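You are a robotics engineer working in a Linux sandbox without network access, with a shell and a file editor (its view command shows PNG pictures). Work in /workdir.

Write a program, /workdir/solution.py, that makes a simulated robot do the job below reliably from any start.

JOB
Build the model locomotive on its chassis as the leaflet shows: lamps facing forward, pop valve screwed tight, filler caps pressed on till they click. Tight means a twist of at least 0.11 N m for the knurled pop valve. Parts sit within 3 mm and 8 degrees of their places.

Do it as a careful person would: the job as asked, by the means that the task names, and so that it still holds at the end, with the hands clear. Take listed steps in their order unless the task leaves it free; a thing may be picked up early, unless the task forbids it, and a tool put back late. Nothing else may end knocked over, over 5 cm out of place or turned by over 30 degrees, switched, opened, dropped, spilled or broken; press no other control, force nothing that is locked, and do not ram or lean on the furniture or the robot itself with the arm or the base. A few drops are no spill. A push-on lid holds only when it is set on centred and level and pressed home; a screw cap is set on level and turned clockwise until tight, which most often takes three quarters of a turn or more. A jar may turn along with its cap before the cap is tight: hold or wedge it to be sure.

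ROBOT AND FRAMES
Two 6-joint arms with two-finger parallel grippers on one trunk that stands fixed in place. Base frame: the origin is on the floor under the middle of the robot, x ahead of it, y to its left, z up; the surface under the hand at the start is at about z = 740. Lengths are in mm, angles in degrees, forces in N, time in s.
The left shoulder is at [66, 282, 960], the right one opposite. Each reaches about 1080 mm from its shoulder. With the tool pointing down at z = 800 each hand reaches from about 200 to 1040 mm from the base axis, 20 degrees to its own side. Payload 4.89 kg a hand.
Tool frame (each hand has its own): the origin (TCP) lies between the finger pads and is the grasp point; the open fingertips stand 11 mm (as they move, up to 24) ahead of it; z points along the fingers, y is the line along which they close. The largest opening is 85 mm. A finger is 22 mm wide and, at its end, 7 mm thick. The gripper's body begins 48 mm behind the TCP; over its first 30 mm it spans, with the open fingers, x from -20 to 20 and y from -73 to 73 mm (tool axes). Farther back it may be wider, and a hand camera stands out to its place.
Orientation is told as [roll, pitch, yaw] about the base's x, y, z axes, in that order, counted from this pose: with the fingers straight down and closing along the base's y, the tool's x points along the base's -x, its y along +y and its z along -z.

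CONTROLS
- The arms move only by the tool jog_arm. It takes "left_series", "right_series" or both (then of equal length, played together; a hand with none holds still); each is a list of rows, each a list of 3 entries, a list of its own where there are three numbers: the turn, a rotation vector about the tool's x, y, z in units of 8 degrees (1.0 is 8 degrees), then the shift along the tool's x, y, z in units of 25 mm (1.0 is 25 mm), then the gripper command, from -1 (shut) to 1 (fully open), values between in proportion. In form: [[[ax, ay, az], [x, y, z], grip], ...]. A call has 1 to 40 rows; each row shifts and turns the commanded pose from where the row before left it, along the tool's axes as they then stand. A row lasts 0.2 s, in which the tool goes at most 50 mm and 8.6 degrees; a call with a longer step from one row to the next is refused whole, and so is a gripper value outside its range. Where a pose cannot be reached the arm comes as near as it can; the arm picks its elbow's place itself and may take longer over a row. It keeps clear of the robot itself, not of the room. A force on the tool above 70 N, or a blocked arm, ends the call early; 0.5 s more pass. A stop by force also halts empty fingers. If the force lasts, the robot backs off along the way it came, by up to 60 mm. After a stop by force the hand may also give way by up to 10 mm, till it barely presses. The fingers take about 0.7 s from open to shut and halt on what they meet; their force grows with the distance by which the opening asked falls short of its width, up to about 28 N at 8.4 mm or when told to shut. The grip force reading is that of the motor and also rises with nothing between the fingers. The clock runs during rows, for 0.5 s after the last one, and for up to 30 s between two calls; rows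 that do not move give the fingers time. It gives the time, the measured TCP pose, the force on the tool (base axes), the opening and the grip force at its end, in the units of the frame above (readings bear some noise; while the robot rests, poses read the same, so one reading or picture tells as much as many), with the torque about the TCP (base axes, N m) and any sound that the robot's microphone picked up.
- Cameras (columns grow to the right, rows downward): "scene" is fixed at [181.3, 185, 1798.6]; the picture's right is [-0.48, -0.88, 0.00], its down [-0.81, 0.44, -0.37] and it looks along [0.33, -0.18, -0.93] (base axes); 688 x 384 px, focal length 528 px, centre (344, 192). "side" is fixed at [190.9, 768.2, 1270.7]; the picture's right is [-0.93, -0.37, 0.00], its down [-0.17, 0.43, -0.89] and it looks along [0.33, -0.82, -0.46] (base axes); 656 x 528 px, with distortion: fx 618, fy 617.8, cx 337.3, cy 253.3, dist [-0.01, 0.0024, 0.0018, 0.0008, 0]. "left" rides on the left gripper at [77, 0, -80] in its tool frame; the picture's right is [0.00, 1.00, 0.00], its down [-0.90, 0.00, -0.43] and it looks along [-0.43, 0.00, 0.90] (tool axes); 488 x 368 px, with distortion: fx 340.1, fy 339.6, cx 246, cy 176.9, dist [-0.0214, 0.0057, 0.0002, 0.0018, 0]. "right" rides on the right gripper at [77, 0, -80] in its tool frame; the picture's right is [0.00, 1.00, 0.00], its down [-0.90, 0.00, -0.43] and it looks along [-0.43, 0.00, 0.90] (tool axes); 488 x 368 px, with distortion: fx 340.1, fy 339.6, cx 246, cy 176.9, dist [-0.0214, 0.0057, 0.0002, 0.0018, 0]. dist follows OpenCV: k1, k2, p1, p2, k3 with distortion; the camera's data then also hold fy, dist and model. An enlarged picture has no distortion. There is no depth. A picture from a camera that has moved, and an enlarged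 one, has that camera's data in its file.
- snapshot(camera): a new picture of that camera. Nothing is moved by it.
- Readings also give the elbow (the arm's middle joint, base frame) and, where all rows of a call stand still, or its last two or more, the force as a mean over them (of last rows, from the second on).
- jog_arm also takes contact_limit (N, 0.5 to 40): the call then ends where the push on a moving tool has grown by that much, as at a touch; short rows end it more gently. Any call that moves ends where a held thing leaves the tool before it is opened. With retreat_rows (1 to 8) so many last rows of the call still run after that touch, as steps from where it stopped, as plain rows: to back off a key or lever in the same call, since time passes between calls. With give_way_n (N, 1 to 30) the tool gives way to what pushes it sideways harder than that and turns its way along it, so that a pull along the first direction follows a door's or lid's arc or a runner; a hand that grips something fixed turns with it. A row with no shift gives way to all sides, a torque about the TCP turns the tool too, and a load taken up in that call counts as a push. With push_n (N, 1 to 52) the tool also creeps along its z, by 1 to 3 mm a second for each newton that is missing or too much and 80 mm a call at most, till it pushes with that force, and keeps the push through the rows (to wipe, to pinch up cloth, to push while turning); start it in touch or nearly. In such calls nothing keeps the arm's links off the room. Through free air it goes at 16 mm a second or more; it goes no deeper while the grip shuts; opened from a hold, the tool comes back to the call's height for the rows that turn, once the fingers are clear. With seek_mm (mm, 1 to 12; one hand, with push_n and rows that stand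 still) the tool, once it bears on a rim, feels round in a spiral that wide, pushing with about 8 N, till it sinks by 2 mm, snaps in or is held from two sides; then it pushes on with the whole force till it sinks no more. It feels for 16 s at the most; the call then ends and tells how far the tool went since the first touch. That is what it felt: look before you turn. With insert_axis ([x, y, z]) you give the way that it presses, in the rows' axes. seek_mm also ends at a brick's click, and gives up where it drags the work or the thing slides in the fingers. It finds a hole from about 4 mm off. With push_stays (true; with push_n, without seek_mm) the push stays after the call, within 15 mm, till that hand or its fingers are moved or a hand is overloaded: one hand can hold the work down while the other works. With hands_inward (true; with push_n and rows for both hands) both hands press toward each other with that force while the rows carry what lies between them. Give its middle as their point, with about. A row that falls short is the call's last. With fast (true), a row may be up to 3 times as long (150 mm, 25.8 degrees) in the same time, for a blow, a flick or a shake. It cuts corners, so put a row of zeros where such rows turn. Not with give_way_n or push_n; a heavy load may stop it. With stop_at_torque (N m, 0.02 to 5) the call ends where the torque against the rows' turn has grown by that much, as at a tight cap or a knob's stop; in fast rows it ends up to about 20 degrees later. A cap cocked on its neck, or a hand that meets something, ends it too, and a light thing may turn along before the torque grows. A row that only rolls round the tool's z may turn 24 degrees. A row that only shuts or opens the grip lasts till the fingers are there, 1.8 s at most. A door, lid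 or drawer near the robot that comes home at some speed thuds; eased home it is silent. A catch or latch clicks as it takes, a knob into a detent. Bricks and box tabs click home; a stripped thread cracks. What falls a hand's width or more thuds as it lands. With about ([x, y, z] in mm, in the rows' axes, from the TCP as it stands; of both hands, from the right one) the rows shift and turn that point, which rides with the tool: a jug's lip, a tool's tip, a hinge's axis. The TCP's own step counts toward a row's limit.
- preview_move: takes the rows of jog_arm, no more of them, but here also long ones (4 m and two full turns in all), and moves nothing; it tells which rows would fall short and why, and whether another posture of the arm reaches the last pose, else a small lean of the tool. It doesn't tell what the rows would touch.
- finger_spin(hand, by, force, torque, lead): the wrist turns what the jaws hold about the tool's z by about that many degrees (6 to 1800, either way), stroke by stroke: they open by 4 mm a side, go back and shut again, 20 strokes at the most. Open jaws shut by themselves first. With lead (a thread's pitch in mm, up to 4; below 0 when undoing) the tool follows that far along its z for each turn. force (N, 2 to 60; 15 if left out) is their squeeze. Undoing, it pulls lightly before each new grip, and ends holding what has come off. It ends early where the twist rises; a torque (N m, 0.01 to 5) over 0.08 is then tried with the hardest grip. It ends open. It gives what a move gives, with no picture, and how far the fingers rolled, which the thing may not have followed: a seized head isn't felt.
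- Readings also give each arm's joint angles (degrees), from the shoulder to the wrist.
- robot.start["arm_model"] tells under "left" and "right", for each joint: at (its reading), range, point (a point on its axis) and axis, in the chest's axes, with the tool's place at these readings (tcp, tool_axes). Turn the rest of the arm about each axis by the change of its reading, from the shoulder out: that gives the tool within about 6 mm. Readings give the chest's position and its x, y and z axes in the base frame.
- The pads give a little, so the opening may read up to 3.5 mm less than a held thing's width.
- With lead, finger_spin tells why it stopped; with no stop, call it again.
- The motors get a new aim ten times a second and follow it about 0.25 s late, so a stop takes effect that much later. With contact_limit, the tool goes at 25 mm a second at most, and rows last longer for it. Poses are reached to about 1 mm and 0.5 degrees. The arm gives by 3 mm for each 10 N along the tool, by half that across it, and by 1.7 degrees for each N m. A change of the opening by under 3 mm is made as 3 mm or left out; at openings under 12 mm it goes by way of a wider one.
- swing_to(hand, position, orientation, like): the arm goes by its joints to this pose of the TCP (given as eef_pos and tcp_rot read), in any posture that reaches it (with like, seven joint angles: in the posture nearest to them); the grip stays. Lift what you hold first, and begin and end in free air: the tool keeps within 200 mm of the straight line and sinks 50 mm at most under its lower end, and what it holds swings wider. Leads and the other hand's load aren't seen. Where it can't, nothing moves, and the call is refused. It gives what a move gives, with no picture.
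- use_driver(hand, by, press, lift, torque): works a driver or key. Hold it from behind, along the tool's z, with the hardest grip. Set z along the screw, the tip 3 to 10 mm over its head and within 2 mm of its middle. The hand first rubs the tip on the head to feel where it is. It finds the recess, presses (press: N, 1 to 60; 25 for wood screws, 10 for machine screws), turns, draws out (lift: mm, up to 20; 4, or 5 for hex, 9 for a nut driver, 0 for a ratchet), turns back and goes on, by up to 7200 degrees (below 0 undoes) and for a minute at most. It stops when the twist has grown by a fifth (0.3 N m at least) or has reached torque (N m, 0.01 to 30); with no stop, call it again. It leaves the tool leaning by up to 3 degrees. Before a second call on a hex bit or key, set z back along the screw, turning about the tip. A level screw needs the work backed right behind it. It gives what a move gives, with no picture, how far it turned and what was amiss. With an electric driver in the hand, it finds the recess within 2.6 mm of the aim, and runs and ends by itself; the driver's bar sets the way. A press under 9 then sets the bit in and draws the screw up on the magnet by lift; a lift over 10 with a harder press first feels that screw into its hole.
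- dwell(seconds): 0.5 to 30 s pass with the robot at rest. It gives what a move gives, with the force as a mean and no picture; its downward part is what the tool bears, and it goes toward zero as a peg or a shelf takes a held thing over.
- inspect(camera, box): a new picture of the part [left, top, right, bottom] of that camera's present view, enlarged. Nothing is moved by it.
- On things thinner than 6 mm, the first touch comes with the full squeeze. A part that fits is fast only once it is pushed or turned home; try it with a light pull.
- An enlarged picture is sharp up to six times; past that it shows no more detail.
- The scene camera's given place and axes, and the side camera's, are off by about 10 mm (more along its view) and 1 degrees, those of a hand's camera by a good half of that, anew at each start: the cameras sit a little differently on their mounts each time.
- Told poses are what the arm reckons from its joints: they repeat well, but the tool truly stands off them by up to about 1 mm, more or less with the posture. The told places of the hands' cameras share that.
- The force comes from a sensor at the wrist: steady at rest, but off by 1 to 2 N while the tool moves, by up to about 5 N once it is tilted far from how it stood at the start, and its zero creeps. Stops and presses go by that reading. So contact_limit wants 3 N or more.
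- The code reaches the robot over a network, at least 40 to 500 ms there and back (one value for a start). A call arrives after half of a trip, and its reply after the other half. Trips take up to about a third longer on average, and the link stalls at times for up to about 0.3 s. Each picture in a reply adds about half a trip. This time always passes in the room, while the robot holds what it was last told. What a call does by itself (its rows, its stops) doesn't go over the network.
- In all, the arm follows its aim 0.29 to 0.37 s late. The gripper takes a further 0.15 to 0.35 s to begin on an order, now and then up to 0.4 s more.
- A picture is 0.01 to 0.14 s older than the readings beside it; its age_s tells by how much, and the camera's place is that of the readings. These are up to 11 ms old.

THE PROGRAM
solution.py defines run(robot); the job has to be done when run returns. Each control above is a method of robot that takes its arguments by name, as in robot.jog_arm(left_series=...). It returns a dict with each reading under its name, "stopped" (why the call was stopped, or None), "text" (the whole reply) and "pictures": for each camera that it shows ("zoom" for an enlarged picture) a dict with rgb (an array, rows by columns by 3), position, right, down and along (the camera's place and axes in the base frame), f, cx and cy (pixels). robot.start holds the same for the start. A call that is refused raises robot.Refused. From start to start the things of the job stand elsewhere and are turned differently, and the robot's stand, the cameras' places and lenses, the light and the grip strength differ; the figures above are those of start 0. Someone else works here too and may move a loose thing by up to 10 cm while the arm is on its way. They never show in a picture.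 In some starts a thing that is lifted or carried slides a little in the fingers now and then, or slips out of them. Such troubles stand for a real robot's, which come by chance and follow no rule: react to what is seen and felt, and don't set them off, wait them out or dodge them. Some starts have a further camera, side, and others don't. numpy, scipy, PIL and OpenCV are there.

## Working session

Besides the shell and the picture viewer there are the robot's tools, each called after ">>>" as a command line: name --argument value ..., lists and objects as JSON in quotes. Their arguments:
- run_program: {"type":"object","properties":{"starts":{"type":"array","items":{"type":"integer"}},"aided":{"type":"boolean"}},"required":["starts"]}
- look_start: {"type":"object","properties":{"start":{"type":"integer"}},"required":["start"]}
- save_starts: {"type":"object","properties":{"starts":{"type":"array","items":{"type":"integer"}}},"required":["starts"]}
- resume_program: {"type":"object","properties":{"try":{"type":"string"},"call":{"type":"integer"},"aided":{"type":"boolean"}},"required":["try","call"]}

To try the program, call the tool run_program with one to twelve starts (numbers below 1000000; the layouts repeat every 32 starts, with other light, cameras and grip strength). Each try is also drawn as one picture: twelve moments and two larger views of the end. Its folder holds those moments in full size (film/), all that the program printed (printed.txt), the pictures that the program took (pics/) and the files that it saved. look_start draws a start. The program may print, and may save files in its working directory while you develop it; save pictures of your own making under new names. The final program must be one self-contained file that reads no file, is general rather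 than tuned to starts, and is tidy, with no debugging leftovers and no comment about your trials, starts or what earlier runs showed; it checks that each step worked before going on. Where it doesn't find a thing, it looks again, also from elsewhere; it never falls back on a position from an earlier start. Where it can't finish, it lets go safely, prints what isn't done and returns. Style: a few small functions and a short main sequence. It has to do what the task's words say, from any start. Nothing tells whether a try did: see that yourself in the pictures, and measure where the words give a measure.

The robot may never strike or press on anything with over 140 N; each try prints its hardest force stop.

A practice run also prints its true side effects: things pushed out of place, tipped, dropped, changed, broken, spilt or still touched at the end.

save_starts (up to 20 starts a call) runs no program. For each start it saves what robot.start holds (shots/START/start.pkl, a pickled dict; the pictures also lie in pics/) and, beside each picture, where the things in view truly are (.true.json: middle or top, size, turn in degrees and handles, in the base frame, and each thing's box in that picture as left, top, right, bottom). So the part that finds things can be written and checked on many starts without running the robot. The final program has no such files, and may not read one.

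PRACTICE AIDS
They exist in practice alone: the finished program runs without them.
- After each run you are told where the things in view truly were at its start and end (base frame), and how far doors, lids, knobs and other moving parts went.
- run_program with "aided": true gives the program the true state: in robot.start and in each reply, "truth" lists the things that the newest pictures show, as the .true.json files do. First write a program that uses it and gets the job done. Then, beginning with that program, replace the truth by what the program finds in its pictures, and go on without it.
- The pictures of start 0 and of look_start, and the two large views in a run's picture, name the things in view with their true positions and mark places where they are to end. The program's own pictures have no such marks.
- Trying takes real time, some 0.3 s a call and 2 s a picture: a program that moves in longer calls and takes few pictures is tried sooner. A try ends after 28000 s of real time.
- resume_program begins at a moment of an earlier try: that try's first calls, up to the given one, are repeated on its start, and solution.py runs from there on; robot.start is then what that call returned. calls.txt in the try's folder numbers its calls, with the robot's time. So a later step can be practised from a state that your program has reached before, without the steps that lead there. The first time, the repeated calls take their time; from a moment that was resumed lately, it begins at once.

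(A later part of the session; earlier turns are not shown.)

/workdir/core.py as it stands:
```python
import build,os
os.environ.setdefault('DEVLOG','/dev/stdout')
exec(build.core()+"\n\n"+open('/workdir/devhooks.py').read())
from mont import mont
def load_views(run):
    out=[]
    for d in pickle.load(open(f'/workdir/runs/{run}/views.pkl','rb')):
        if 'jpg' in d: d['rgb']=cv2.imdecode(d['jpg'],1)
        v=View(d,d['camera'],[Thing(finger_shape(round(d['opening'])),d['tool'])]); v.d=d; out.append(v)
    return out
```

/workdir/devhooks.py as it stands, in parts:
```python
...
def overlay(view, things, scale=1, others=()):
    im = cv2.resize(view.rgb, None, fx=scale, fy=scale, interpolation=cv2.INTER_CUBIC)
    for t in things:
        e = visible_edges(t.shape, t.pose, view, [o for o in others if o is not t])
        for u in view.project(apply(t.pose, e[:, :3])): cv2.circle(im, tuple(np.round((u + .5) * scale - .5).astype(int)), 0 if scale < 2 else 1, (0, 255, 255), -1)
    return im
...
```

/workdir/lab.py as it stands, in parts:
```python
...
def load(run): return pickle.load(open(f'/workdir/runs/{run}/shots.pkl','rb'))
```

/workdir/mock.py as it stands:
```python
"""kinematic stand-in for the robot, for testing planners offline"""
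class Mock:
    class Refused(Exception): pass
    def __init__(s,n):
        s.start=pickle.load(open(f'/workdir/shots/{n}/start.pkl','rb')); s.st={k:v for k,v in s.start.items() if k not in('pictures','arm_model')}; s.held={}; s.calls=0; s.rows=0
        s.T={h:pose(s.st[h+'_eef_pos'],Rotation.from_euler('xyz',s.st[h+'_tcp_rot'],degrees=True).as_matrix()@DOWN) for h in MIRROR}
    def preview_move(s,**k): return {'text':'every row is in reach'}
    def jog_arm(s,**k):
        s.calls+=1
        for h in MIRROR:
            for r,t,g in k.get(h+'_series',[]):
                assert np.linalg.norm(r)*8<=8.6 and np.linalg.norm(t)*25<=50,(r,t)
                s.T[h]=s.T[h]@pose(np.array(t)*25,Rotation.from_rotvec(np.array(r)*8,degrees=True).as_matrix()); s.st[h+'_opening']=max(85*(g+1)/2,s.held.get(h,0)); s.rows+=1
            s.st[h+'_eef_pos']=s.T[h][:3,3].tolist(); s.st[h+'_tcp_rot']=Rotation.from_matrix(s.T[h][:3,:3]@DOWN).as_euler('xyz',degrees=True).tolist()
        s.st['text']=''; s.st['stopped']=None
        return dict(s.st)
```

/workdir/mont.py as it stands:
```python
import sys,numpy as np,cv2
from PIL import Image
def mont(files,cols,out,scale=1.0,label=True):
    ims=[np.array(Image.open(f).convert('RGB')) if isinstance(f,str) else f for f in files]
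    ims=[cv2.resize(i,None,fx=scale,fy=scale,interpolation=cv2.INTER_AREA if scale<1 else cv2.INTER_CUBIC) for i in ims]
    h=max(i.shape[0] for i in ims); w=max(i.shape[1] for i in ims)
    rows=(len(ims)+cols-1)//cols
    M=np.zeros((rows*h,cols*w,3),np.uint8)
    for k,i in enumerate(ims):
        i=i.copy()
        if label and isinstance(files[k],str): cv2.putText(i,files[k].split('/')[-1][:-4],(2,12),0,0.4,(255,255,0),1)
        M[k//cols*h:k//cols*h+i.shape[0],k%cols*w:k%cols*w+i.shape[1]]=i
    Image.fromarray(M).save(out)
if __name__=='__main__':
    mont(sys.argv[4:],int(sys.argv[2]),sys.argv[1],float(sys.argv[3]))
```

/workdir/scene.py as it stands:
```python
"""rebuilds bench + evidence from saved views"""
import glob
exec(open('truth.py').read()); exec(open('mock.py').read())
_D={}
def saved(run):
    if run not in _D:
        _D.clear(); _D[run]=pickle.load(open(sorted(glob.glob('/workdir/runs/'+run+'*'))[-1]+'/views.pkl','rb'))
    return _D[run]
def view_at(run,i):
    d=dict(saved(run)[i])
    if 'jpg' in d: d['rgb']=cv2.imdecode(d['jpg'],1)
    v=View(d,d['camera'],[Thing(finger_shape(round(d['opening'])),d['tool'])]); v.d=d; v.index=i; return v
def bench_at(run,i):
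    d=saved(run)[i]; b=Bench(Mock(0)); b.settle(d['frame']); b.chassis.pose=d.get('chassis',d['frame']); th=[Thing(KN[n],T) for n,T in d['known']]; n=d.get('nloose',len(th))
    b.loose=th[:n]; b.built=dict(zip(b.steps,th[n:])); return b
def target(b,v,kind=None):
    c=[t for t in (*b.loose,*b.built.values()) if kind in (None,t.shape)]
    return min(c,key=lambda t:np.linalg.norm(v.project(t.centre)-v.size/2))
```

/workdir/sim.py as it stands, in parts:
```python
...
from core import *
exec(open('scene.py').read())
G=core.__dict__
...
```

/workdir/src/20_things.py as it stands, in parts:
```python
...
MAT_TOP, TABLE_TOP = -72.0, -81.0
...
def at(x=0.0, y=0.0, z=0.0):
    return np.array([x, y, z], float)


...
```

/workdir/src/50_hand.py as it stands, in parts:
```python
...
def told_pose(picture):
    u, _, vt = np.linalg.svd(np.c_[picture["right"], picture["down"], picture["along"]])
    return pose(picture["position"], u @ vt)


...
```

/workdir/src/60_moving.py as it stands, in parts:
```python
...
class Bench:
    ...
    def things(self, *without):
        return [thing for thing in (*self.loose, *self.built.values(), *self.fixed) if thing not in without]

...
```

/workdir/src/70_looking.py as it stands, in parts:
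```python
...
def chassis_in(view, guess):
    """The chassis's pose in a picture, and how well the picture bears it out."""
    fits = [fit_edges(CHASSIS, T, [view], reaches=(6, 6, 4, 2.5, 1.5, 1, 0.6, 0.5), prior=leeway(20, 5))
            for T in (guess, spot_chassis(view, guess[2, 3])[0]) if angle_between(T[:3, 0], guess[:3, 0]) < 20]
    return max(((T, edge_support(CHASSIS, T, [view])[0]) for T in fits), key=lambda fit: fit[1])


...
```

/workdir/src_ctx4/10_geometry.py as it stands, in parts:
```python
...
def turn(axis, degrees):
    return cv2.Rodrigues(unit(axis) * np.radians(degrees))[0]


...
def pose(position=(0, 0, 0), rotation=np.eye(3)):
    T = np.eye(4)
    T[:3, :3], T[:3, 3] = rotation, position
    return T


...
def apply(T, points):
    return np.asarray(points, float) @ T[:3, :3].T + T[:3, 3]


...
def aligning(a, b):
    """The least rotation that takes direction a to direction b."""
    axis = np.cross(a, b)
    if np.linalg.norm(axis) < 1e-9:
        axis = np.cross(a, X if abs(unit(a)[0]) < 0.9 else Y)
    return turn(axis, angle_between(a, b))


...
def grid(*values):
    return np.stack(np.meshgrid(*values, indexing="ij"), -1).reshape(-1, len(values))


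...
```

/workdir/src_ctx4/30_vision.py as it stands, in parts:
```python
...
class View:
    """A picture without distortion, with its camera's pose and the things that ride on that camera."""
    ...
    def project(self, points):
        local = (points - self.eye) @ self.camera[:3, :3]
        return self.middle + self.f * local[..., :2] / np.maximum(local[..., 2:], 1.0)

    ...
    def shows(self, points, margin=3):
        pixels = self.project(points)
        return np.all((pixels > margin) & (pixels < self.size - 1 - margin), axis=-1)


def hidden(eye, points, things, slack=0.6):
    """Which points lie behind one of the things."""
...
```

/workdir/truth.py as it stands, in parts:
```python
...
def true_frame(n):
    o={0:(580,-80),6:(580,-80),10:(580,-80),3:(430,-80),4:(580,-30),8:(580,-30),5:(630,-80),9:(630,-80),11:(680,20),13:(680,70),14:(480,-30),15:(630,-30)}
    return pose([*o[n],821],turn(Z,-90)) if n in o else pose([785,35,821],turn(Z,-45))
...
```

```bash
cd /workdir && export OMP_NUM_THREADS=1 OPENBLAS_NUM_THREADS=1; cat src/35_colours.py; cat > t30.py <<'E'
import sys,core
from core import *
exec(open('scene.py').read())
run=sys.argv[1]; ims=[]
for i in map(int,sys.argv[2:]):
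    v=view_at(run,i); b=bench_at(run,i); th=b.things()
    im=overlay(v,th,1,th); cv2.putText(im,str(i),(2,14),0,0.5,(255,255,0),1); ims.append(im)
mont(ims,4,'v/a.png',0.8)
E
python3 t30.py 018_start4 168 169 170 171 172 173 174 175
```

```text
# ---------------------------------------------------------------- finding parts by their colours
# A shade is (brightness, red over green, green over blue) in logarithms, counted from the mat's.

PALETTE = [(MAT, (0, 0, 0), (0.11, 0.014, 0.016)), (MAT, (-0.35, 0, 0), (0.25, 0.02, 0.025)),
           (WOOD, (-0.05, 0.085, 0.1), (0.16, 0.025, 0.03)), (WOOD, (-0.5, 0.08, 0.11), (0.3, 0.04, 0.05)),
           (GREEN, (-0.55, -0.37, 0.15), (0.28, 0.11, 0.06)), (GREEN, (-0.1, -0.25, 0.02), (0.25, 0.07, 0.05)),
           (GREEN, (-0.9, -0.15, 0.1), (0.3, 0.08, 0.08)), (RED, (-0.3, 0.6, -0.06), (0.32, 0.16, 0.06)),
           (BRASS, (-0.3, 0.15, 0.52), (0.35, 0.07, 0.11)), (BRASS, (0.4, 0.05, 0.3), (0.2, 0.05, 0.13)),
           (COPPER, (-0.4, 0.38, 0.26), (0.4, 0.06, 0.06)), (WHITE, (0.38, -0.05, -0.07), (0.16, 0.02, 0.025)),
           (WHITE, (0, -0.035, -0.04), (0.25, 0.02, 0.025)), (BLACK, (-0.5, -0.08, -0.135), (0.25, 0.02, 0.025)),
           (BLACK, (-1.05, -0.05, -0.08), (0.3, 0.03, 0.04)), (SLATE, (-0.25, -0.1, -0.16), (0.3, 0.022, 0.028)),
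           (STEEL, (-0.1, -0.07, -0.12), (0.5, 0.03, 0.04)), (STEEL, (-0.25, 0, 0), (0.35, 0.035, 0.045))]
USUAL_SHADE = np.array([next(mean for c, mean, _ in PALETTE if c == colour) for colour in range(MOTLEY)] + [O])
SURE = 2.5                  # the most that one pixel can speak for or against a part


def shades_of(view):
    """The picture's shades at every second pixel."""
    return cv2.blur(view.tones, (3, 3))[::2, ::2] @ np.array([[1 / 3, 1, 0], [1 / 3, -1, 1], [1 / 3, 0, -1]], np.float32)


def likelihoods(shades):
    like = np.full((MOTLEY + 1, *shades.shape[:-1]), -99, np.float32)
    for colour, mean, spread in PALETTE:
        far = ((shades - np.float32(mean)) ** 2) @ np.float32(spread) ** -2
        like[colour] = np.maximum(like[colour], -3.5 * np.log1p(far / 4) - 0.3 * np.log(spread).sum())
    like[MOTLEY] = like.max(0)
    return like


class Evidence:
    """What a picture shows beyond the things that are known."""

    def __init__(self, view, things, cast=None):
        shades = shades_of(view)
        self.view, self.rows, self.columns = view, *shades.shape[:2]
        pixels = 2 * grid(range(self.rows), range(self.columns))[:, ::-1]
        self.rays = view.rays(pixels)
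        self.depths, self.expected = np.full(len(pixels), 1e4), np.full(len(pixels), MOTLEY)
        for thing in (*view.riders, *things):
            self.paint(thing)
        shades = shades.reshape(-1, 3)
        misses = (shades - USUAL_SHADE[self.expected])[np.isin(self.expected, (MAT, WOOD))]
        if cast is not None:
            misses = misses[np.linalg.norm((misses - cast)[:, 1:], axis=1) < 0.05]
        self.cast = np.median(misses, 0) if len(misses) > 1000 or cast is None else cast
        self.like = likelihoods(shades - np.float32(self.cast))
        self.add()

    def covered_by(self, thing):
        depths, colours = thing.hits(self.view.eye, self.rays)
        pixels = np.flatnonzero(depths < self.depths + 2)
        return pixels, depths[pixels], colours[pixels]

    def paint(self, thing):
        depths, colours = thing.hits(self.view.eye, self.rays)
        nearer = depths < self.depths
        self.depths[nearer], self.expected[nearer] = depths[nearer], colours[nearer]

    def add(self, *things):
        for thing in things:
            self.paint(thing)
        self.to_beat = np.maximum(self.like[self.expected, np.arange(len(self.rays))], self.like[MOTLEY] - SURE)

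    def gains(self, colours, pixels):
        return np.maximum(self.like[colours, pixels] - self.to_beat[pixels], -SURE)


def exact_gain(thing, evidence):
    """How much better the pictures are explained with the thing than without it, over what area and in how many."""
    gain, area, seen = 0.0, 0.0, 0.5
    for e in evidence:
        if e.view.shows(thing.centre, -thing.shape.radius * e.view.scale(thing.centre)):
            pixels, _, colours = e.covered_by(thing)
            size = (2 / e.view.scale(thing.centre)) ** 2
            gain, area = gain + size * e.gains(colours, pixels).sum(), area + size * len(pixels)
            seen += e.view.shows(apply(thing.pose, thing.shape.hull)).mean()
    return gain, area, seen


@lru_cache(maxsize=None)
def probes(kind):
    """Points and colours on the part, directions all round it, and the area that each point shows to each."""
    colours = kind.skin[:, 6].astype(int)
    chances = np.bincount(colours)[colours] ** -0.5
    chances = np.minimum(chances * 200 / chances.sum(), 1)
    picks = np.flatnonzero(np.diff(np.cumsum(np.r_[0, chances]) // 1))
    skin, heights, angles = kind.skin[picks], spaced(-1, 1, 0.01), np.arange(200) * 2.4
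    sides = np.c_[np.sqrt(1 - heights ** 2)[:, None] * np.c_[np.cos(angles), np.sin(angles)], heights]
    seen = [~hidden(kind.centre + 400 * side, skin[:, :3], [Thing(kind, pose())]) for side in sides]
    areas = np.maximum(sides @ skin[:, 3:6].T, 0) * seen / chances[picks]
    return skin[:, :3].astype(np.float32), colours[picks], sides, areas.astype(np.float32)


def quick_gains(kind, places, evidence):
    """The same gain, roughly, for a stack of poses."""
    skin, colours, sides, areas = probes(kind)
    centres = places[:, :3, :3] @ kind.centre + places[:, :3, 3]
    total, seen = np.zeros(len(places)), np.full(len(places), 0.5)
    for e in evidence:
        near = e.view.shows(centres, -kind.radius * e.view.scale(centres)[:, None])
        if near.any():
            local = (inverse(e.view.camera) @ places[near])[:, :3].astype(np.float32)
            points = local[:, :, :3] @ skin.T + local[:, :, 3:]
            u, v = (((e.view.middle[k] + e.view.f * points[:, k] / points[:, 2]) / 2 + 0.5).astype(int) for k in (0, 1))
            inside = (u >= 0) & (u < e.columns) & (v >= 0) & (v < e.rows)
            pixels = (v * e.columns + u) * inside
            shown = areas[(np.einsum("ni,nij->nj", e.view.eye - centres[near], places[near, :3, :3]) @ sides.T).argmax(1)]
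            in_front = np.sum(points ** 2, 1) < (e.depths[pixels] + 3) ** 2
            total[near] += np.sum(shown * inside * in_front * e.gains(colours, pixels), 1)
            seen[near] += inside.mean(1)
    return total / seen


def first_guesses(kind, colour, evidence, rng, count):
    """Resting poses at the places where the pictures show the colour unexplained."""
    spots, rays = [], []
    for e in evidence:
        marked = ((e.gains(colour, slice(None)) > 1) & (e.expected != MOTLEY)).astype(np.uint8)
        pixels = np.flatnonzero(cv2.erode(marked.reshape(e.rows, e.columns), np.ones((3, 3))))
        spots.append(e.view.eye + e.depths[pixels, None] * e.rays[pixels])
        rays.append(e.rays[pixels])
    spots, rays = np.vstack(spots), np.vstack(rays)
    if not len(spots):
        return np.zeros((0, 4, 4))
    _, cells, crowds = np.unique((spots[:, :2] // 30) @ [1, 1000], return_inverse=True, return_counts=True)
    picks = rng.choice(len(spots), count, p=crowds[cells] ** -0.5 / np.sum(crowds ** 0.5))
    rests = kind.rests[rng.integers(len(kind.rests), size=count)]
    heights = rests[:, 2, :3] @ kind.centre + rests[:, 2, 3]
    feet = spots[picks] + rays[picks] * (heights / np.minimum(rays[picks, 2], -0.3))[:, None] - heights[:, None] * Z
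    return poses(feet, Rotation.from_rotvec(np.outer(rng.uniform(0, 2 * np.pi, count), Z)).as_matrix()) @ rests


def distinct(kind, places, gains, count, apart):
    """The best of the poses that differ from one another, not all at one spot."""
    marks = ((places @ pose(kind.centre) @ kind.twins.mean(0))[:, :3] / [1.5, 1.5, 1.5, kind.radius]).reshape(-1, 12)
    merits, kept = gains - gains.min() * (gains.max() <= 0) + 1e-6, []
    while merits.max() > 0 and len(kept) < count:
        kept.append(merits.argmax())
        offsets = marks - marks[kept[-1]]
        merits[np.linalg.norm(offsets[:, 3::4], axis=1) < 1] *= 0.9
        merits[np.linalg.norm(offsets, axis=1) < apart] = 0
    return places[kept]


def climb(kind, places, evidence, floor, rng, spreads):
    """Improves each of the poses by trying others round it."""
    corners = kind.hull[::len(kind.hull) // 40 + 1]
    for spread in spreads:
        steps = rng.normal(size=(len(places), 40, 6)) * spread * [1, 1, 0.4, 0.6, 0.6, 1.3]
        steps[:, 0] = 0
        steps = (steps * (rng.random(steps.shape) < 0.6)).reshape(-1, 6)
        tried = np.repeat(places, 40, axis=0) @ pose(kind.centre)
        tried = poses(tried[:, :3, 3] + kind.radius * steps[:, :3],
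                      Rotation.from_rotvec(steps[:, 3:]).as_matrix() @ tried[:, :3, :3]) @ pose(-kind.centre)
        points = corners @ tried[:, :3, :3].transpose(0, 2, 1) + tried[:, None, :3, 3]
        tried[:, 2, 3] += np.maximum((floor(points) - points[..., 2]).max(1) - 1.5, 0)
        gains = quick_gains(kind, tried, evidence).reshape(-1, 40)
        places = tried.reshape(-1, 40, 4, 4)[np.arange(len(places)), gains.argmax(1)]
    return places, gains.max(1)


def refined(kind, places, evidence, floor, rng, count):
    """The few poses, starting from these, that explain the pictures best."""
    places = distinct(kind, places, quick_gains(kind, places, evidence), 20, 0.5)
    places = distinct(kind, *climb(kind, places, evidence, floor, rng, (0.22, 0.17, 0.13, 0.1)), 2 * count + 1, 0.4)
    return distinct(kind, *climb(kind, places, evidence, floor, rng, np.geomspace(0.1, 0.015, 9)), count, 0.3)


def spot_chassis(view, height):
    """Where the picture shows a plain deck with a red beam at about this height, and how clearly (up to 1)."""
    shades, rng = shades_of(view), np.random.default_rng(0)
    deck, beam = grid(spaced(-128, 106, 18), spaced(-56, 56, 18)), grid((108, 116), spaced(-54, 54, 12))
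    rim = np.vstack([grid(spaced(-124, 122, 20), (-61, 61)), grid((-132, 130), spaced(-54, 54, 12))])

    def placed(guesses):
        return poses(np.c_[guesses[:, :2], np.full(len(guesses), height)],
                     Rotation.from_rotvec(np.outer(guesses[:, 2], Z)).as_matrix())

    def clarity(guesses):
        T, found = placed(guesses), []
        for points in (deck, beam, rim):
            pixels = view.project(np.einsum("nij,kj->nki", T[:, :3, :2], points) + T[:, None, :3, 3])
            u, v = np.moveaxis(np.clip(pixels / 2 + 0.5, 0, np.array(shades.shape[1::-1]) - 1).astype(int), -1, 0)
            found.append(shades[v, u])
        deck_off, beam_off, rim_off = (part - np.median(found[0], 1, keepdims=True) for part in found)
        plain, outside = (1 / (1 + np.sum((off / [0.25, 0.05, 0.05]) ** 2, -1) ** 2) for off in (deck_off, rim_off))
        red, beyond = (np.clip((off[..., 1] - np.abs(off[..., 2])) / 0.35, 0, 1) for off in (beam_off, rim_off))
        return plain.mean(1) * red.mean(1) * (1 - 0.7 * (outside + beyond).mean(1))

    redness = shades[..., 1] - shades[..., 2]
    rays = view.rays(2 * np.argwhere(redness > np.median(redness) + 0.25)[:, ::-1])
    rays = rays[rays[:, 2] < -0.2]
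    if not len(rays):
        return pose(), 0.0
    rays, yaws = rays[rng.integers(len(rays), size=12000)], rng.uniform(0, 2 * np.pi, 12000)
    beams = view.eye + rays * ((height - view.eye[2]) / rays[:, 2:])
    guesses = np.c_[beams[:, :2] - 112 * np.c_[np.cos(yaws), np.sin(yaws)], yaws]
    for spread in (10, 6, 4, 2, 1, 0):
        guesses = np.repeat(guesses[np.argsort(-clarity(guesses))[:40]], 30, axis=0)
        guesses += spread * rng.normal(size=guesses.shape) * [1, 1, 0.008]
    return placed(guesses)[0], clarity(guesses[:1])[0]
```

View /workdir/v/a.png

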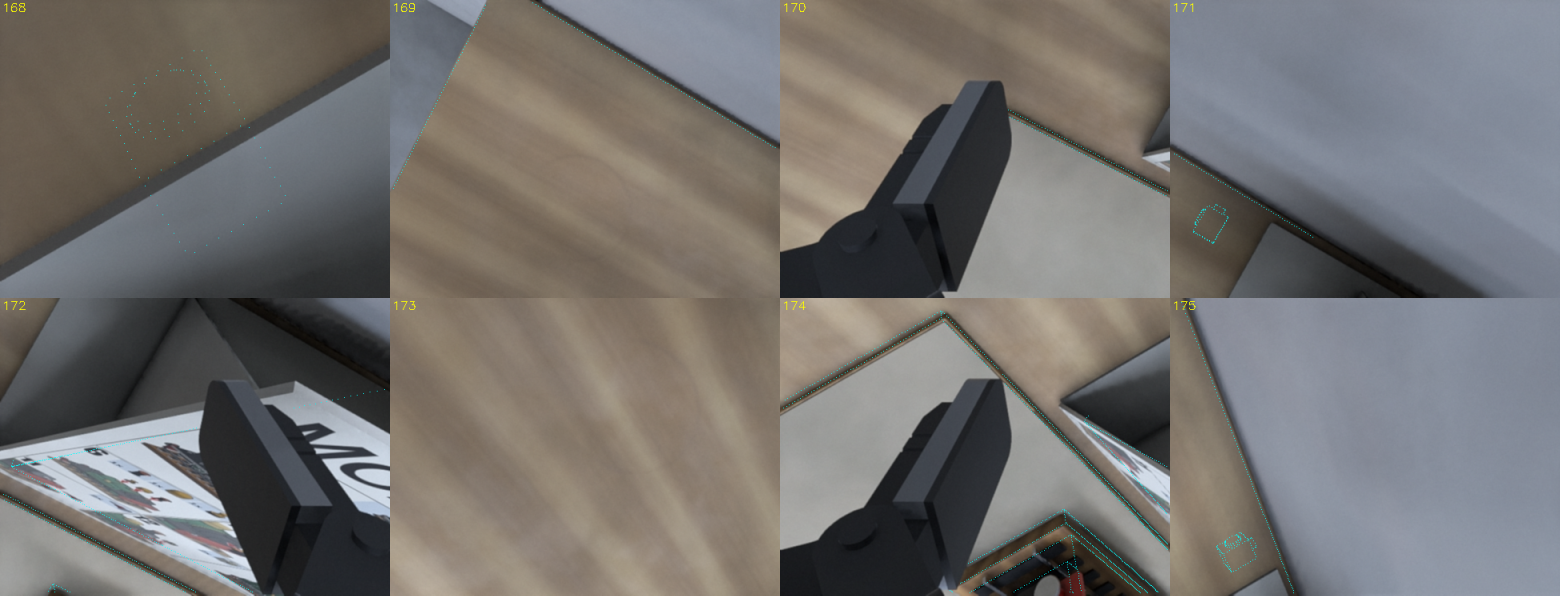

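```bash
cd /workdir && export OMP_NUM_THREADS=1 OPENBLAS_NUM_THREADS=1; cat truth.py; cat > t31.py <<'E'
import sys,core
from core import *
exec(open('scene.py').read())
ims=[]
# rectify the scene camera's start picture on to the model's leaflet plane, after aligning on the chassis
for s in range(16):
    st=pickle.load(open(f'shots/{s}/start.pkl','rb')); p=st['pictures']['scene']; v=View(p,told_pose(p))
    F=true_frame(s); T,_=chassis_in(v,F)
    T=pose(T[:3,3],aligning(T[:3,2],Z)@T[:3,:3])
    L=T@pose(at(0,121,TABLE_TOP+2),turn(X,-32.6))
    g=grid(np.arange(380,-80,-2.),np.arange(300,-300,-2.)); pts=apply(L,np.c_[g[:,1],0*g[:,0],g[:,0]])
    px=v.project(pts).reshape(230,300,2).astype(np.float32); im=cv2.remap(v.rgb,px[...,0],px[...,1],1)[:,::-1].copy()
    cv2.rectangle(im,(150-107,190-160),(150+107,190),(0,255,255),1); cv2.putText(im,str(s),(2,14),0,0.5,(255,255,0),1); ims.append(im)
mont(ims,6,'v/a.png',0.85)
E
python3 t31.py
```

```text
import json
def true_frame(n):
    o={0:(580,-80),6:(580,-80),10:(580,-80),3:(430,-80),4:(580,-30),8:(580,-30),5:(630,-80),9:(630,-80),11:(680,20),13:(680,70),14:(480,-30),15:(630,-30)}
    return pose([*o[n],821],turn(Z,-90)) if n in o else pose([785,35,821],turn(Z,-45))
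def true_things(n):
    out={}
    for c in('scene','left','right','side'):
        f=f'/workdir/shots/{n}/pics/000_{c}.true.json'
        if os.path.exists(f):
            for t in json.load(open(f))['things']: out[t['name'],tuple(t['centre'])]=t
    return list(out.values())
NAMES={'black smokebox':SMOKEBOX,'brass dome':DOME,'cab front':FRONT,'cab roof':ROOF,'coal bunker':BUNKER,'copper capped chimney':CHIMNEY,'front buffer':BUFFER,'green boiler':BOILER,'red gas tank':GAS,'side tank':TANK,'smokebox door':DOOR,'tank filler cap':CAP,'white head lamp':LAMP}
KN={k.name:k for k in [s.kind for s in leaflet_steps()]}
CN='GREEN RED BRASS COPPER WHITE BLACK SLATE STEEL WOOD MAT'.split()
def render(view,things,step=2):
    px=grid(range(0,view.size[1],step),range(0,view.size[0],step))[:,::-1]
    rays=unit(np.c_[(px-view.middle)/view.f,np.ones(len(px))])@view.camera[:3,:3].T
    D=np.full(len(rays),np.inf); C=np.full(len(rays),-1); I=np.full(len(rays),-1)
    for i,t in enumerate(things):
        d,c=t.hits(view.eye,rays); m=d<D; D[m]=d[m]; C[m]=c[m]; I[m]=i
    sh=view.rgb[::step,::step].shape[:2]
    return D.reshape(sh),C.reshape(sh),I.reshape(sh)
```

View /workdir/v/a.png

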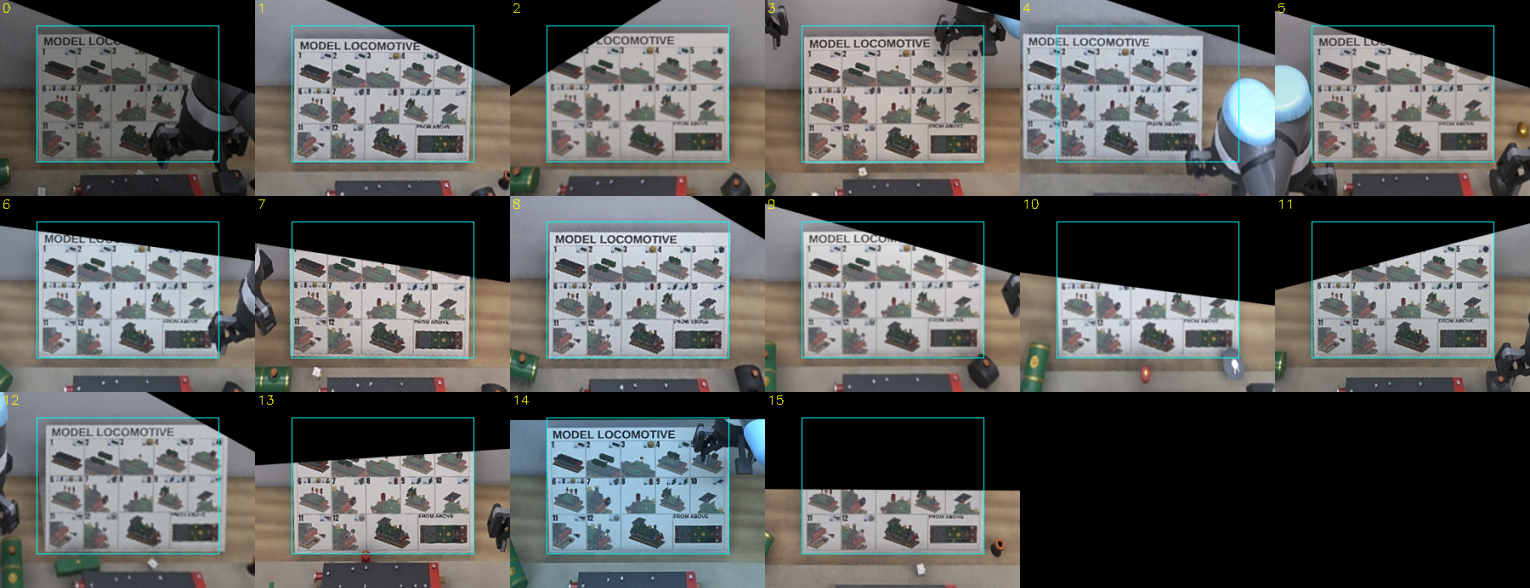

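```bash
cd /workdir && export OMP_NUM_THREADS=1 OPENBLAS_NUM_THREADS=1; cat > t32.py <<'E'
import sys,core
from core import *
exec(open('scene.py').read())
ims=[]
for run in sys.argv[1:]:
    D=saved(run); acc=np.zeros((230,400,3)); w=np.zeros((230,400,1))
    idx=[i for i in range(12,44)]
    for i in idx:
        v=view_at(run,i); L=v.d['frame']@pose(at(0,121,TABLE_TOP+2),turn(X,-32.6))
        g=grid(np.arange(380,-80,-2.),np.arange(-400,400,2.)); pts=apply(L,np.c_[g[:,1],0*g[:,0],g[:,0]])
        px=v.project(pts).reshape(230,400,2).astype(np.float32); ok=(v.shows(pts)&~hidden(v.eye,pts,v.riders)&((pts-v.eye)@v.camera[:3,2]>50)).reshape(230,400,1)
        ok=ok*(w==0)
        acc+=ok*cv2.remap(v.rgb,px[...,0],px[...,1],1); w+=ok
    im=(acc/np.maximum(w,1)).astype(np.uint8)
    cv2.rectangle(im,(200-107,190-160),(200+107,190),(0,255,255),1); cv2.putText(im,run,(2,14),0,0.5,(255,255,0),1); ims.append(im)
mont(ims,4,'v/a.png',1)
E
python3 t32.py 018_start1 018_start3 018_start4 018_start13
```

```text
(no output)
```

View /workdir/v/a.png

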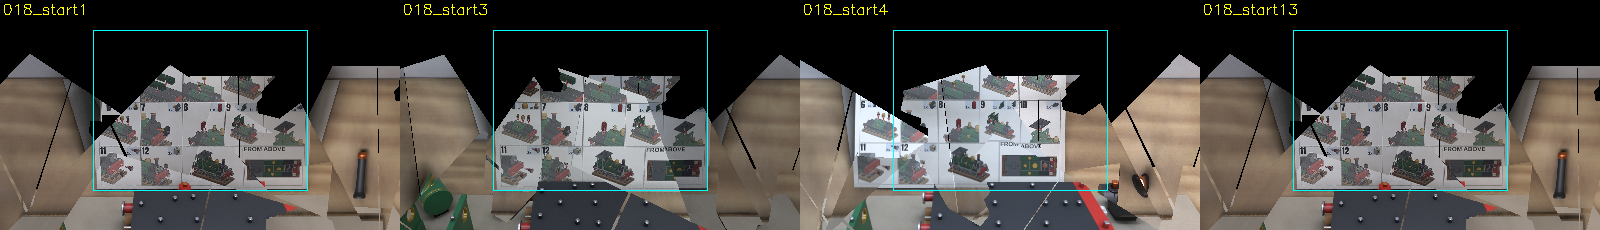

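View /workdir/runs/018_start4/film.png

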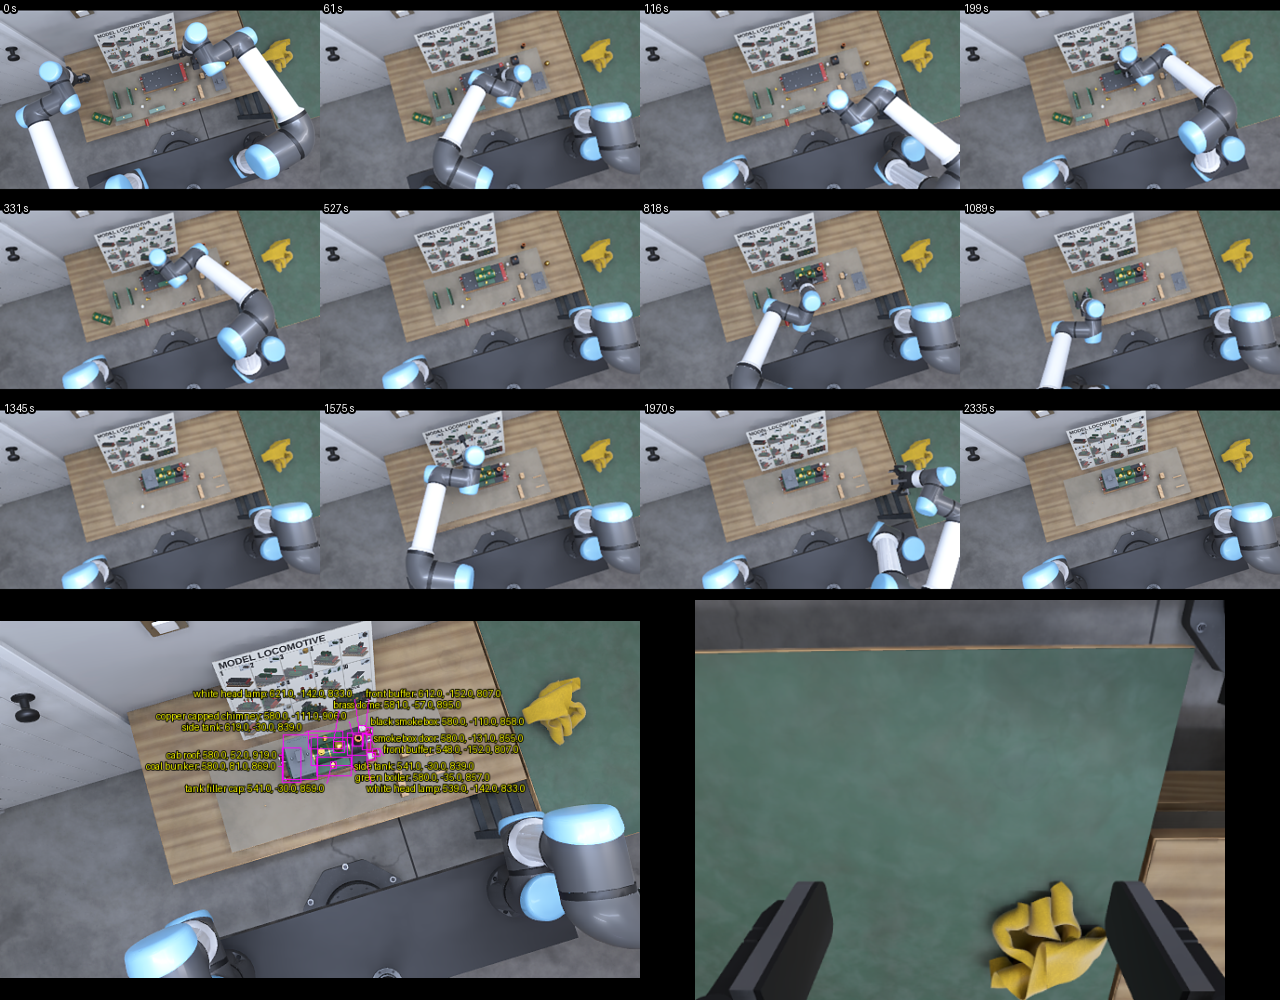

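```bash
cd /workdir && W=210 ./L 018_start13 | grep -v "  chassis\| survey " | grep -B9 -A9 "SETBACK" | cut -c1-200; echo; W=200 ./L 018_start1 | grep -B6 -A8 SETBACK
```

```text
781#155 examined side tank left 56 0.9 0.97 0.0 [0.1 -0.1 0.1 0.3 0. 0.3]
781#155 in place? side tank [-0.13 0.2 0.11] 0.4
781#155 ===== side tank
792#161 examined side tank left 58 0.92 0.95 0.0 [-0.2 -0.6 0.6 -0.4 -0.1 0.2]
792#161 plan left cost 0.93 w 23.6 grip [1.15 0. 28.05] leans [(5.0), (5.0)]
796#166 last look 59 0.88 197 [0.01 0.04 0.13] [-0.09 -0.03 -0.02]
798#169 gripped side tank opening 23.9 of 23.6 miss [-0.07 -0.05 -0.08 0.41 0.16 0.11] F [0.2 0.8 -0.2]
799#171 weight side tank 1.68 [-0.2 0.3 -0.9]
801#173 < jog_arm {} {'stopped': 'stopped in row 8 (left hand): the held thing left the tool; the commanded pose is now the measured one', 'stopped in row 8 (left hand)': 'the held thing left the tool
801#173 SETBACK the side tank has left the fingers 
803#175 ===== side tank
824#194 examined side tank left 69 0.91 0.93 0.0 [-0.1 0.6 -0.3 0.4 0.4 -0.4]
824#194 plan left cost 1.44 w 23.6 grip [-2.41 0. 42.5 ] leans [(5.0), (5.0)]
827#199 last look 70 0.93 197 [-0.02 0.02 0.08] [-0.07 -0.01 -0.01]
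829#202 gripped side tank opening 23.9 of 23.6 miss [0.5 0.27 -0.19 0.11 -0.02 0.08] F [0.3 0.8 0.9]
830#204 weight side tank 1.68 [-0.1 0.4 -1.4]
832#206 < jog_arm {} {'stopped': 'stopped in row 5 (left hand): the held thing left the tool; the commanded pose is now the measured one', 'stopped in row 5 (left hand)': 'the held thing left the tool
832#206 SETBACK the side tank has left the fingers 
833#208 ===== side tank
854#227 examined side tank left 80 0.84 0.96 0.0 [1.2 -0.4 -0.6 -1. -0.4 0. ]
854#227 plan left cost 2.06 w 23.6 grip [9.85 0. 31.96] leans [(30.0), (30.0)]
858#232 last look 81 0.87 146 [-0.01 -0.01 0.06] [-0.14 -0.25 0.01]
860#235 gripped side tank opening 23.9 of 23.6 miss [0.26 0.51 -0.44 0.42 -0.16 -0.13] F [-1.9 1.2 -0.9]
861#237 weight side tank 1.68 [-1.3 1.1 -2.9]
868#241 in hand 82 0.87 [-0.1 -0.03 0.02] [-0.22 -0.17 0.08]
868#242 chassis 83 0.75 49 [0.62 -0.3 0. ] [0.45 0.12 -0. -0. 0. 0.01]
871#244 touch [-0.11 0.03 -0.49 -0.21 0.17 -0.14] F [0.2 0.5 1.7] op 23.9
--
1225#504 in hand 135 0.77 [0.35 -0. 0.37] [0.01 0. -0.06]
1229#508 ===== pop valve
1236#515 examined pop valve left 137 0.78 0.97 0.0 [-0.2 -13.7 0.6 -0.8 0. -172. ]
1241#518 examined pop valve left 138 0.74 0.97 0.0 [-0.2 0.1 -0. 0. -0. -97. ]
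1244#518 plan left cost 4.49 w 19.8 grip [-14.27 0. 25.29] leans [(60.0), (30.0)]
1248#523 last look 139 0.77 100 [-0. -0. 0.02] [0.03 -0.09 -0.02]
1249#526 gripped pop valve opening 19.2 of 19.8 miss [0.21 -0.33 -0.14 -0.25 -0.01 0.03] F [2.2 0.7 4. ]
1251#528 weight pop valve 0.12 [1.7 1.1 2.9]
1254#530 < jog_arm {} {'stopped': 'stopped in row 9 (left hand): the held thing left the tool; the commanded pose is now the measured one', 'heard': 'thud', 'stopped in row 9 (left hand)': 'the held t
1254#530 SETBACK the pop valve has left the fingers 
1255#532 ===== pop valve
1280#551 examined pop valve left 149 0.78 0.92 0.0 [-0.4 -0.2 -0.6 -0.6 -1.2 90. ]
1283#551 setting down pop valve 4.48 [-0.34 0. 0.94 3.37] 3.43
1283#551 plan left cost 3.43 w 19.8 grip [19.05 0. 16.62] leans [(16.0), (55.0)]
1288#556 last look 150 0.75 96 [-0.02 -0.02 -0. ] [-0.24 0.44 -0.04]
1289#559 gripped pop valve opening 19.2 of 19.8 miss [0.56 0.3 -0.14 0.3 0.26 -0.01] F [0.3 0.6 1.3]
1291#561 weight pop valve 0.12 [1.2 0.1 1.1]
1296#565 in hand 151 0.76 [0.42 -0. 0.34] [0. -0.06 0.01]
1301#569 ===== pop valve

881#314 ===== smokebox
900#322 examined smokebox right 90 0.71 0.47 1.0 [0.6 1.5 -1.1 0.4 -0.2 1. ]
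900#322 plan right cost 2.06 w 54.0 grip [-0.81 0. 29.43] leans [(11.0), (10.0)]
908#328 last look 91 0.68 303 [-0.1 0.1 -0.12] [0.58 0.25 -0.05]
910#331 gripped smokebox opening 53.5 of 54.0 miss [-0.03 0.68 0.03 0.08 0.25 -0.21] F [-0.5 -1.2 -0.8]
912#333 weight smokebox 2.49 [0.8 -0.7 -2.7]
934#333 SETBACK no free way for the hand 
946#338 in hand 92 0.68 [-0.16 0.04 -0.14] [-0.03 -0.04 0.05]
950#342 ===== smokebox
964#350 examined smokebox left 94 0.72 0.3 1.0 [-0.2 -0.2 0.2 -0. 0.4 0.2]
965#350 plan left cost 1.29 w 54.0 grip [0.55 0. 27.72] leans [(5.0), (5.0)]
970#355 last look 95 0.74 313 [0. -0.07 -0.1 ] [0.04 0.37 -0.06]
972#358 gripped smokebox opening 53.2 of 54.0 miss [0.64 0.27 -0.33 0.12 -0.04 0.24] F [-0.2 -0.2 -0.1]
974#360 weight smokebox 2.49 [-0.1 0.1 -2.5]
978#364 in hand 96 0.68 [-0.01 0.04 0.03] [-0.08 -0.46 0.16]
```

```bash
cd /workdir && cat o1.txt | tail -4; for s in 1 3 4 13; do ./L 018_start$s | grep " weight " | awk '{$1="";$2=""; print}' | sed 's/\[.* \([-0-9.]*\) *\]/\1/' | tr '\n' ';'; echo; done; for s in 1 3 4 13; do ./L 018_start$s | grep "  check\| check \|shut in" | cut -c1-100; done | head -70
```

```text
   604s grasps 28 costly [('filler cap', 5.3, 0), ('filler cap', 6.3, 0), ('filler cap', 6.0, 0), ('chimney', 4.3, 0), ('buffer', 5.7, 0)]
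--- scene 3 [785.  35. 821.   0.   0. -45.]
   198s grasps 23 costly [('lamp', 4.1, 0)]
--- scene 4 [630. -30. 821.   0.   0. -90.]
  pop valve 0.12 -0.5;  side tank 1.68 -2.2;  side tank 1.68 -2.3;  filler cap 0.06 -1.1;  filler cap 0.06 -1.5;  boiler 5.45 -4.4;  smokebox 2.49 -2.7;  smokebox 2.49 -2.5;  chimney 0.31 -1.4;  dome 0.39 -1.6;  pop valve 0.12 -1.9;  pop valve 0.12 -1.2;  smokebox door 0.47 -2.9;  smokebox door 0.47 -0.6;  gas tank 0.36 ;  coal bunker 2.34 -2.6;  cab front 1.13 -1.8;  cab roof 0.78 -1.5;  buffer 0.09 -1.5;  buffer 0.09 -2.7;  lamp 0.13 -1.7;  lamp 0.13 -2.2;  lamp 0.13 -2.4;
  lamp 0.13 -0.7;  lamp 0.13 -0.6;  side tank 1.68 -1.6;  side tank 1.68 -1.5;  filler cap 0.06 -0.9;  filler cap 0.06 -0.3;  boiler 5.45 -4.3;  smokebox 2.49 ;  chimney 0.31 -1.6;  dome 0.39 -1.4;  pop valve 0.12 -0.6;  pop valve 0.12 -0.8;  smokebox door 0.47 -1.4;  smokebox door 0.47 -1.8;  gas tank 0.36 -2.2;  coal bunker 2.34 ;  cab front 1.13 -2.4;  cab roof 0.78 -1.7;  buffer 0.09 -1.4;  buffer 0.09 -0.9;  buffer 0.09 -0.5;  buffer 0.09 -1.4;  buffer 0.09 -1.1;  buffer 0.09 -1.5;  buffer 0.09 -1.5;  buffer 0.09 ;  buffer 0.09 -1.5;  buffer 0.09 ;  buffer 0.09 ;  buffer 0.09 -1.7;  buffer 0.09 -1.1;  buffer 0.09 -1.9;
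  side tank 1.68 ;  side tank 1.68 -1.7;  filler cap 0.06 -0.2;  filler cap 0.06 -1.3;  boiler 5.45 -4.9;  smokebox 2.49 -1.5;  chimney 0.31 0.2;  dome 0.39 -0.4;  pop valve 0.12 -0.2;  pop valve 0.12 -1.2;  smokebox door 0.47 -0.7;  gas tank 0.36 -0.7;  coal bunker 2.34 -1.5;  cab front 1.13 -1.1;  cab roof 0.78 0.1;  buffer 0.09 ;  buffer 0.09 0.6;  lamp 0.13 0.9;  lamp 0.13 1.1;  lamp 0.13 1.1;
  gas tank 0.36 -0.7;  side tank 1.68 -1.4;  side tank 1.68 -0.9;  side tank 1.68 -1.4;  side tank 1.68 -2.9;  filler cap 0.06 -0.2;  filler cap 0.06 0.1;  boiler 5.45 -4.3;  smokebox 2.49 -1.9;  chimney 0.31 -0.8;  dome 0.39 -1.3;  pop valve 0.12 ;  pop valve 0.12 2.9;  pop valve 0.12 1.1;  pop valve 0.12 0.2;  smokebox door 0.47 -1.3;  gas tank 0.36 -0.2;  coal bunker 2.34 -2.5;  cab front 1.13 -1.6;  cab roof 0.78 -0.8;  buffer 0.09 -0.5;  buffer 0.09 -0.1;  lamp 0.13 -0.1;  lamp 0.13 -0.5;  lamp 0.13 -0.2;  lamp 0.13 -0.7;
385#91 shut in? pop valve 1.03 3.5
426#91 shut in? smokebox door None None
433#91 shut in? chimney None None
534#122 shut in? pop valve 1.02 2.05
558#122 shut in? smokebox door None None
564#122 shut in? chimney None None
1732#905 check side tank 0.89 383 [0.01 0.02 0.84 0.43 0.26 0.18]
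1732#905 check side tank 0.87 734 [0.76 -0.02 0.36 -0.53 0.17 0.35]
1733#905 check filler cap 0.86 174 [0.25 0.22 0.39 0.31 -0.48 0. ]
1733#905 check filler cap 0.82 231 [0.1 -0.15 -0.08 -1. 0.26 -0. ]
1734#905 check boiler 0.81 1369 [0.16 -0.26 0.65 -0.62 -0.19 0.67]
1734#905 check smokebox 0.78 701 [-0.13 1.39 -0.19 0.02 0.6 -0.69]
1735#905 check chimney 0.66 632 [1.01 -0.18 0.33 -0.24 0.08 0. ]
1735#905 check dome 0.7 272 [1.06 -0.19 0.24 0.53 -0.37 0. ]
1735#905 check pop valve 0.8 303 [0.97 -0.54 0.41 -0.62 -0.19 -0. ]
1736#905 check smokebox door 0.79 390 [1.25 -0.43 1.18 -0.3 -1.51 0. ]
1736#905 check gas tank 0.99 29 [-0.23 -0.13 -0.06 0.14 0.07 -0. ]
1737#905 check coal bunker 0.7 471 [0.69 1.05 0. 0.38 -0.42 -0.42]
1738#905 check cab front 0.74 723 [0.41 0.46 0.87 0.57 -0.5 0.09]
1739#905 check cab roof 0.67 1450 [0. -0.74 0.02 -0.16 0.06 0.22]
1739#905 check buffer 0.83 229 [0.46 -0.78 0.43 0.42 0.05 -0. ]
1739#905 check buffer 0.81 247 [-0.88 0.56 0.14 0.06 0.57 0. ]
1740#905 check lamp 0.74 371 [-0.02 0.47 0.38 -0.51 -1.03 -0.14]
1740#905 check lamp 0.78 475 [-0.06 0.49 0.34 -0.64 0.77 -0.15]
414#90 shut in? lamp 1.05 3.21
430#90 shut in? lamp 1.31 None
468#90 shut in? filler cap None None
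487#90 shut in? smokebox door 2.02 2.39
503#90 shut in? buffer None None
661#155 shut in? filler cap None None
673#155 shut in? smokebox door 2.02 2.39
690#155 shut in? buffer None None
361#90 shut in? filler cap None None
2183#1369 check side tank 0.93 463 [-0.04 0.05 0.3 -0.37 0.26 0.16]
2184#1369 check side tank 0.91 498 [0.37 0.22 0.16 0.52 -0.06 0.14]
2184#1369 check filler cap 0.87 227 [0.09 -0.13 0.03 0.33 0.35 -0. ]
2184#1369 check filler cap 0.84 239 [-0.42 -0.18 -0.2 -0.24 0.45 0. ]
2185#1369 check boiler 0.86 1338 [0.66 0.54 0.2 0.5 -0.1 0.55]
2186#1369 check smokebox 0.74 761 [0.85 0.88 0.14 1.54 -0.03 -0.89]
2186#1369 check chimney 0.77 642 [0.01 -0.41 0.59 0.23 0.3 -0. ]
2186#1369 check dome 0.83 257 [0.15 -0.45 0.42 -1.08 0.37 -0. ]
2187#1369 check pop valve 0.84 297 [-0.13 0.22 -0.2 0.55 0.64 0. ]
2187#1369 check smokebox door 0.86 330 [-0.65 -0.34 0.9 0.06 -0.94 -0. ]
2187#1369 check gas tank 0.9 70 [0.02 -0.25 -0.11 -0.15 -0.52 -0. ]
2188#1369 check coal bunker 0.7 546 [0.75 -0.55 0.47 -0.27 -0.34 0.24]
2188#1369 check cab front 0.77 493 [-0.01 0.7 0.01 0.13 0.24 0.12]
2188#1369 check cab roof 0.72 1338 [0.04 0.49 -0.55 -0.12 -0. 0.15]
2189#1369 check buffer 0.81 183 [-0.76 -0.18 0.53 1.18 0.63 -0. ]
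2189#1369 check buffer 0.81 213 [0.2 -0.52 0.79 -0.24 0.04 0. ]
2189#1369 check lamp 0.79 353 [0.26 0.34 -0.32 0.83 0.55 0.18]
2190#1369 check lamp 0.73 416 [0.26 0.42 0.13 1.05 0.57 -0.56]
406#90 shut in? gas tank 3.35 6.17
454#90 shut in? filler cap None None
511#90 shut in? lamp None None
544#90 shut in? lamp None None
663#123 shut in? filler cap None None
713#123 shut in? lamp None None
738#123 shut in? lamp None None
1952#1024 check side tank 0.9 483 [0.51 -0.68 0.13 -1.26 -0.25 0.03]
1952#1024 check side tank 0.87 559 [0.13 -0.95 -0.05 -0.62 -0.68 -0.16]
1953#1024 check filler cap 0.82 289 [0.37 0.24 0.14 0.09 0.48 0. ]
1953#1024 check filler cap 0.81 302 [0.3 -0.03 -0.1 0.21 0.62 0. ]
1953#1024 check boiler 0.81 1395 [-0.5 0.98 0.46 0. 0.48 -0.35]
1954#1024 check smokebox 0.7 736 [0.2 0.87 -1.01 1.4 0.05 -0.96]
1954#1024 check chimney 0.66 649 [-0.25 0.19 -0.09 0.22 -0.14 -0. ]
1954#1024 check dome 0.74 231 [0.43 -0.65 0. -0.33 -0.06 0. ]
1955#1024 check pop valve 0.81 311 [-0.2 0.02 -0.21 -0.49 -0.08 -0. ]
1955#1024 check smokebox door 0.82 329 [-0.13 -0.55 0.09 -0.2 -1.03 -0. ]
1955#1024 check gas tank 0.82 66 [-0.62 0.26 0.35 0.16 0.55 0. ]
1956#1024 check coal bunker 0.71 372 [-0.29 0.12 0.22 -0.35 0.16 0.13]
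```

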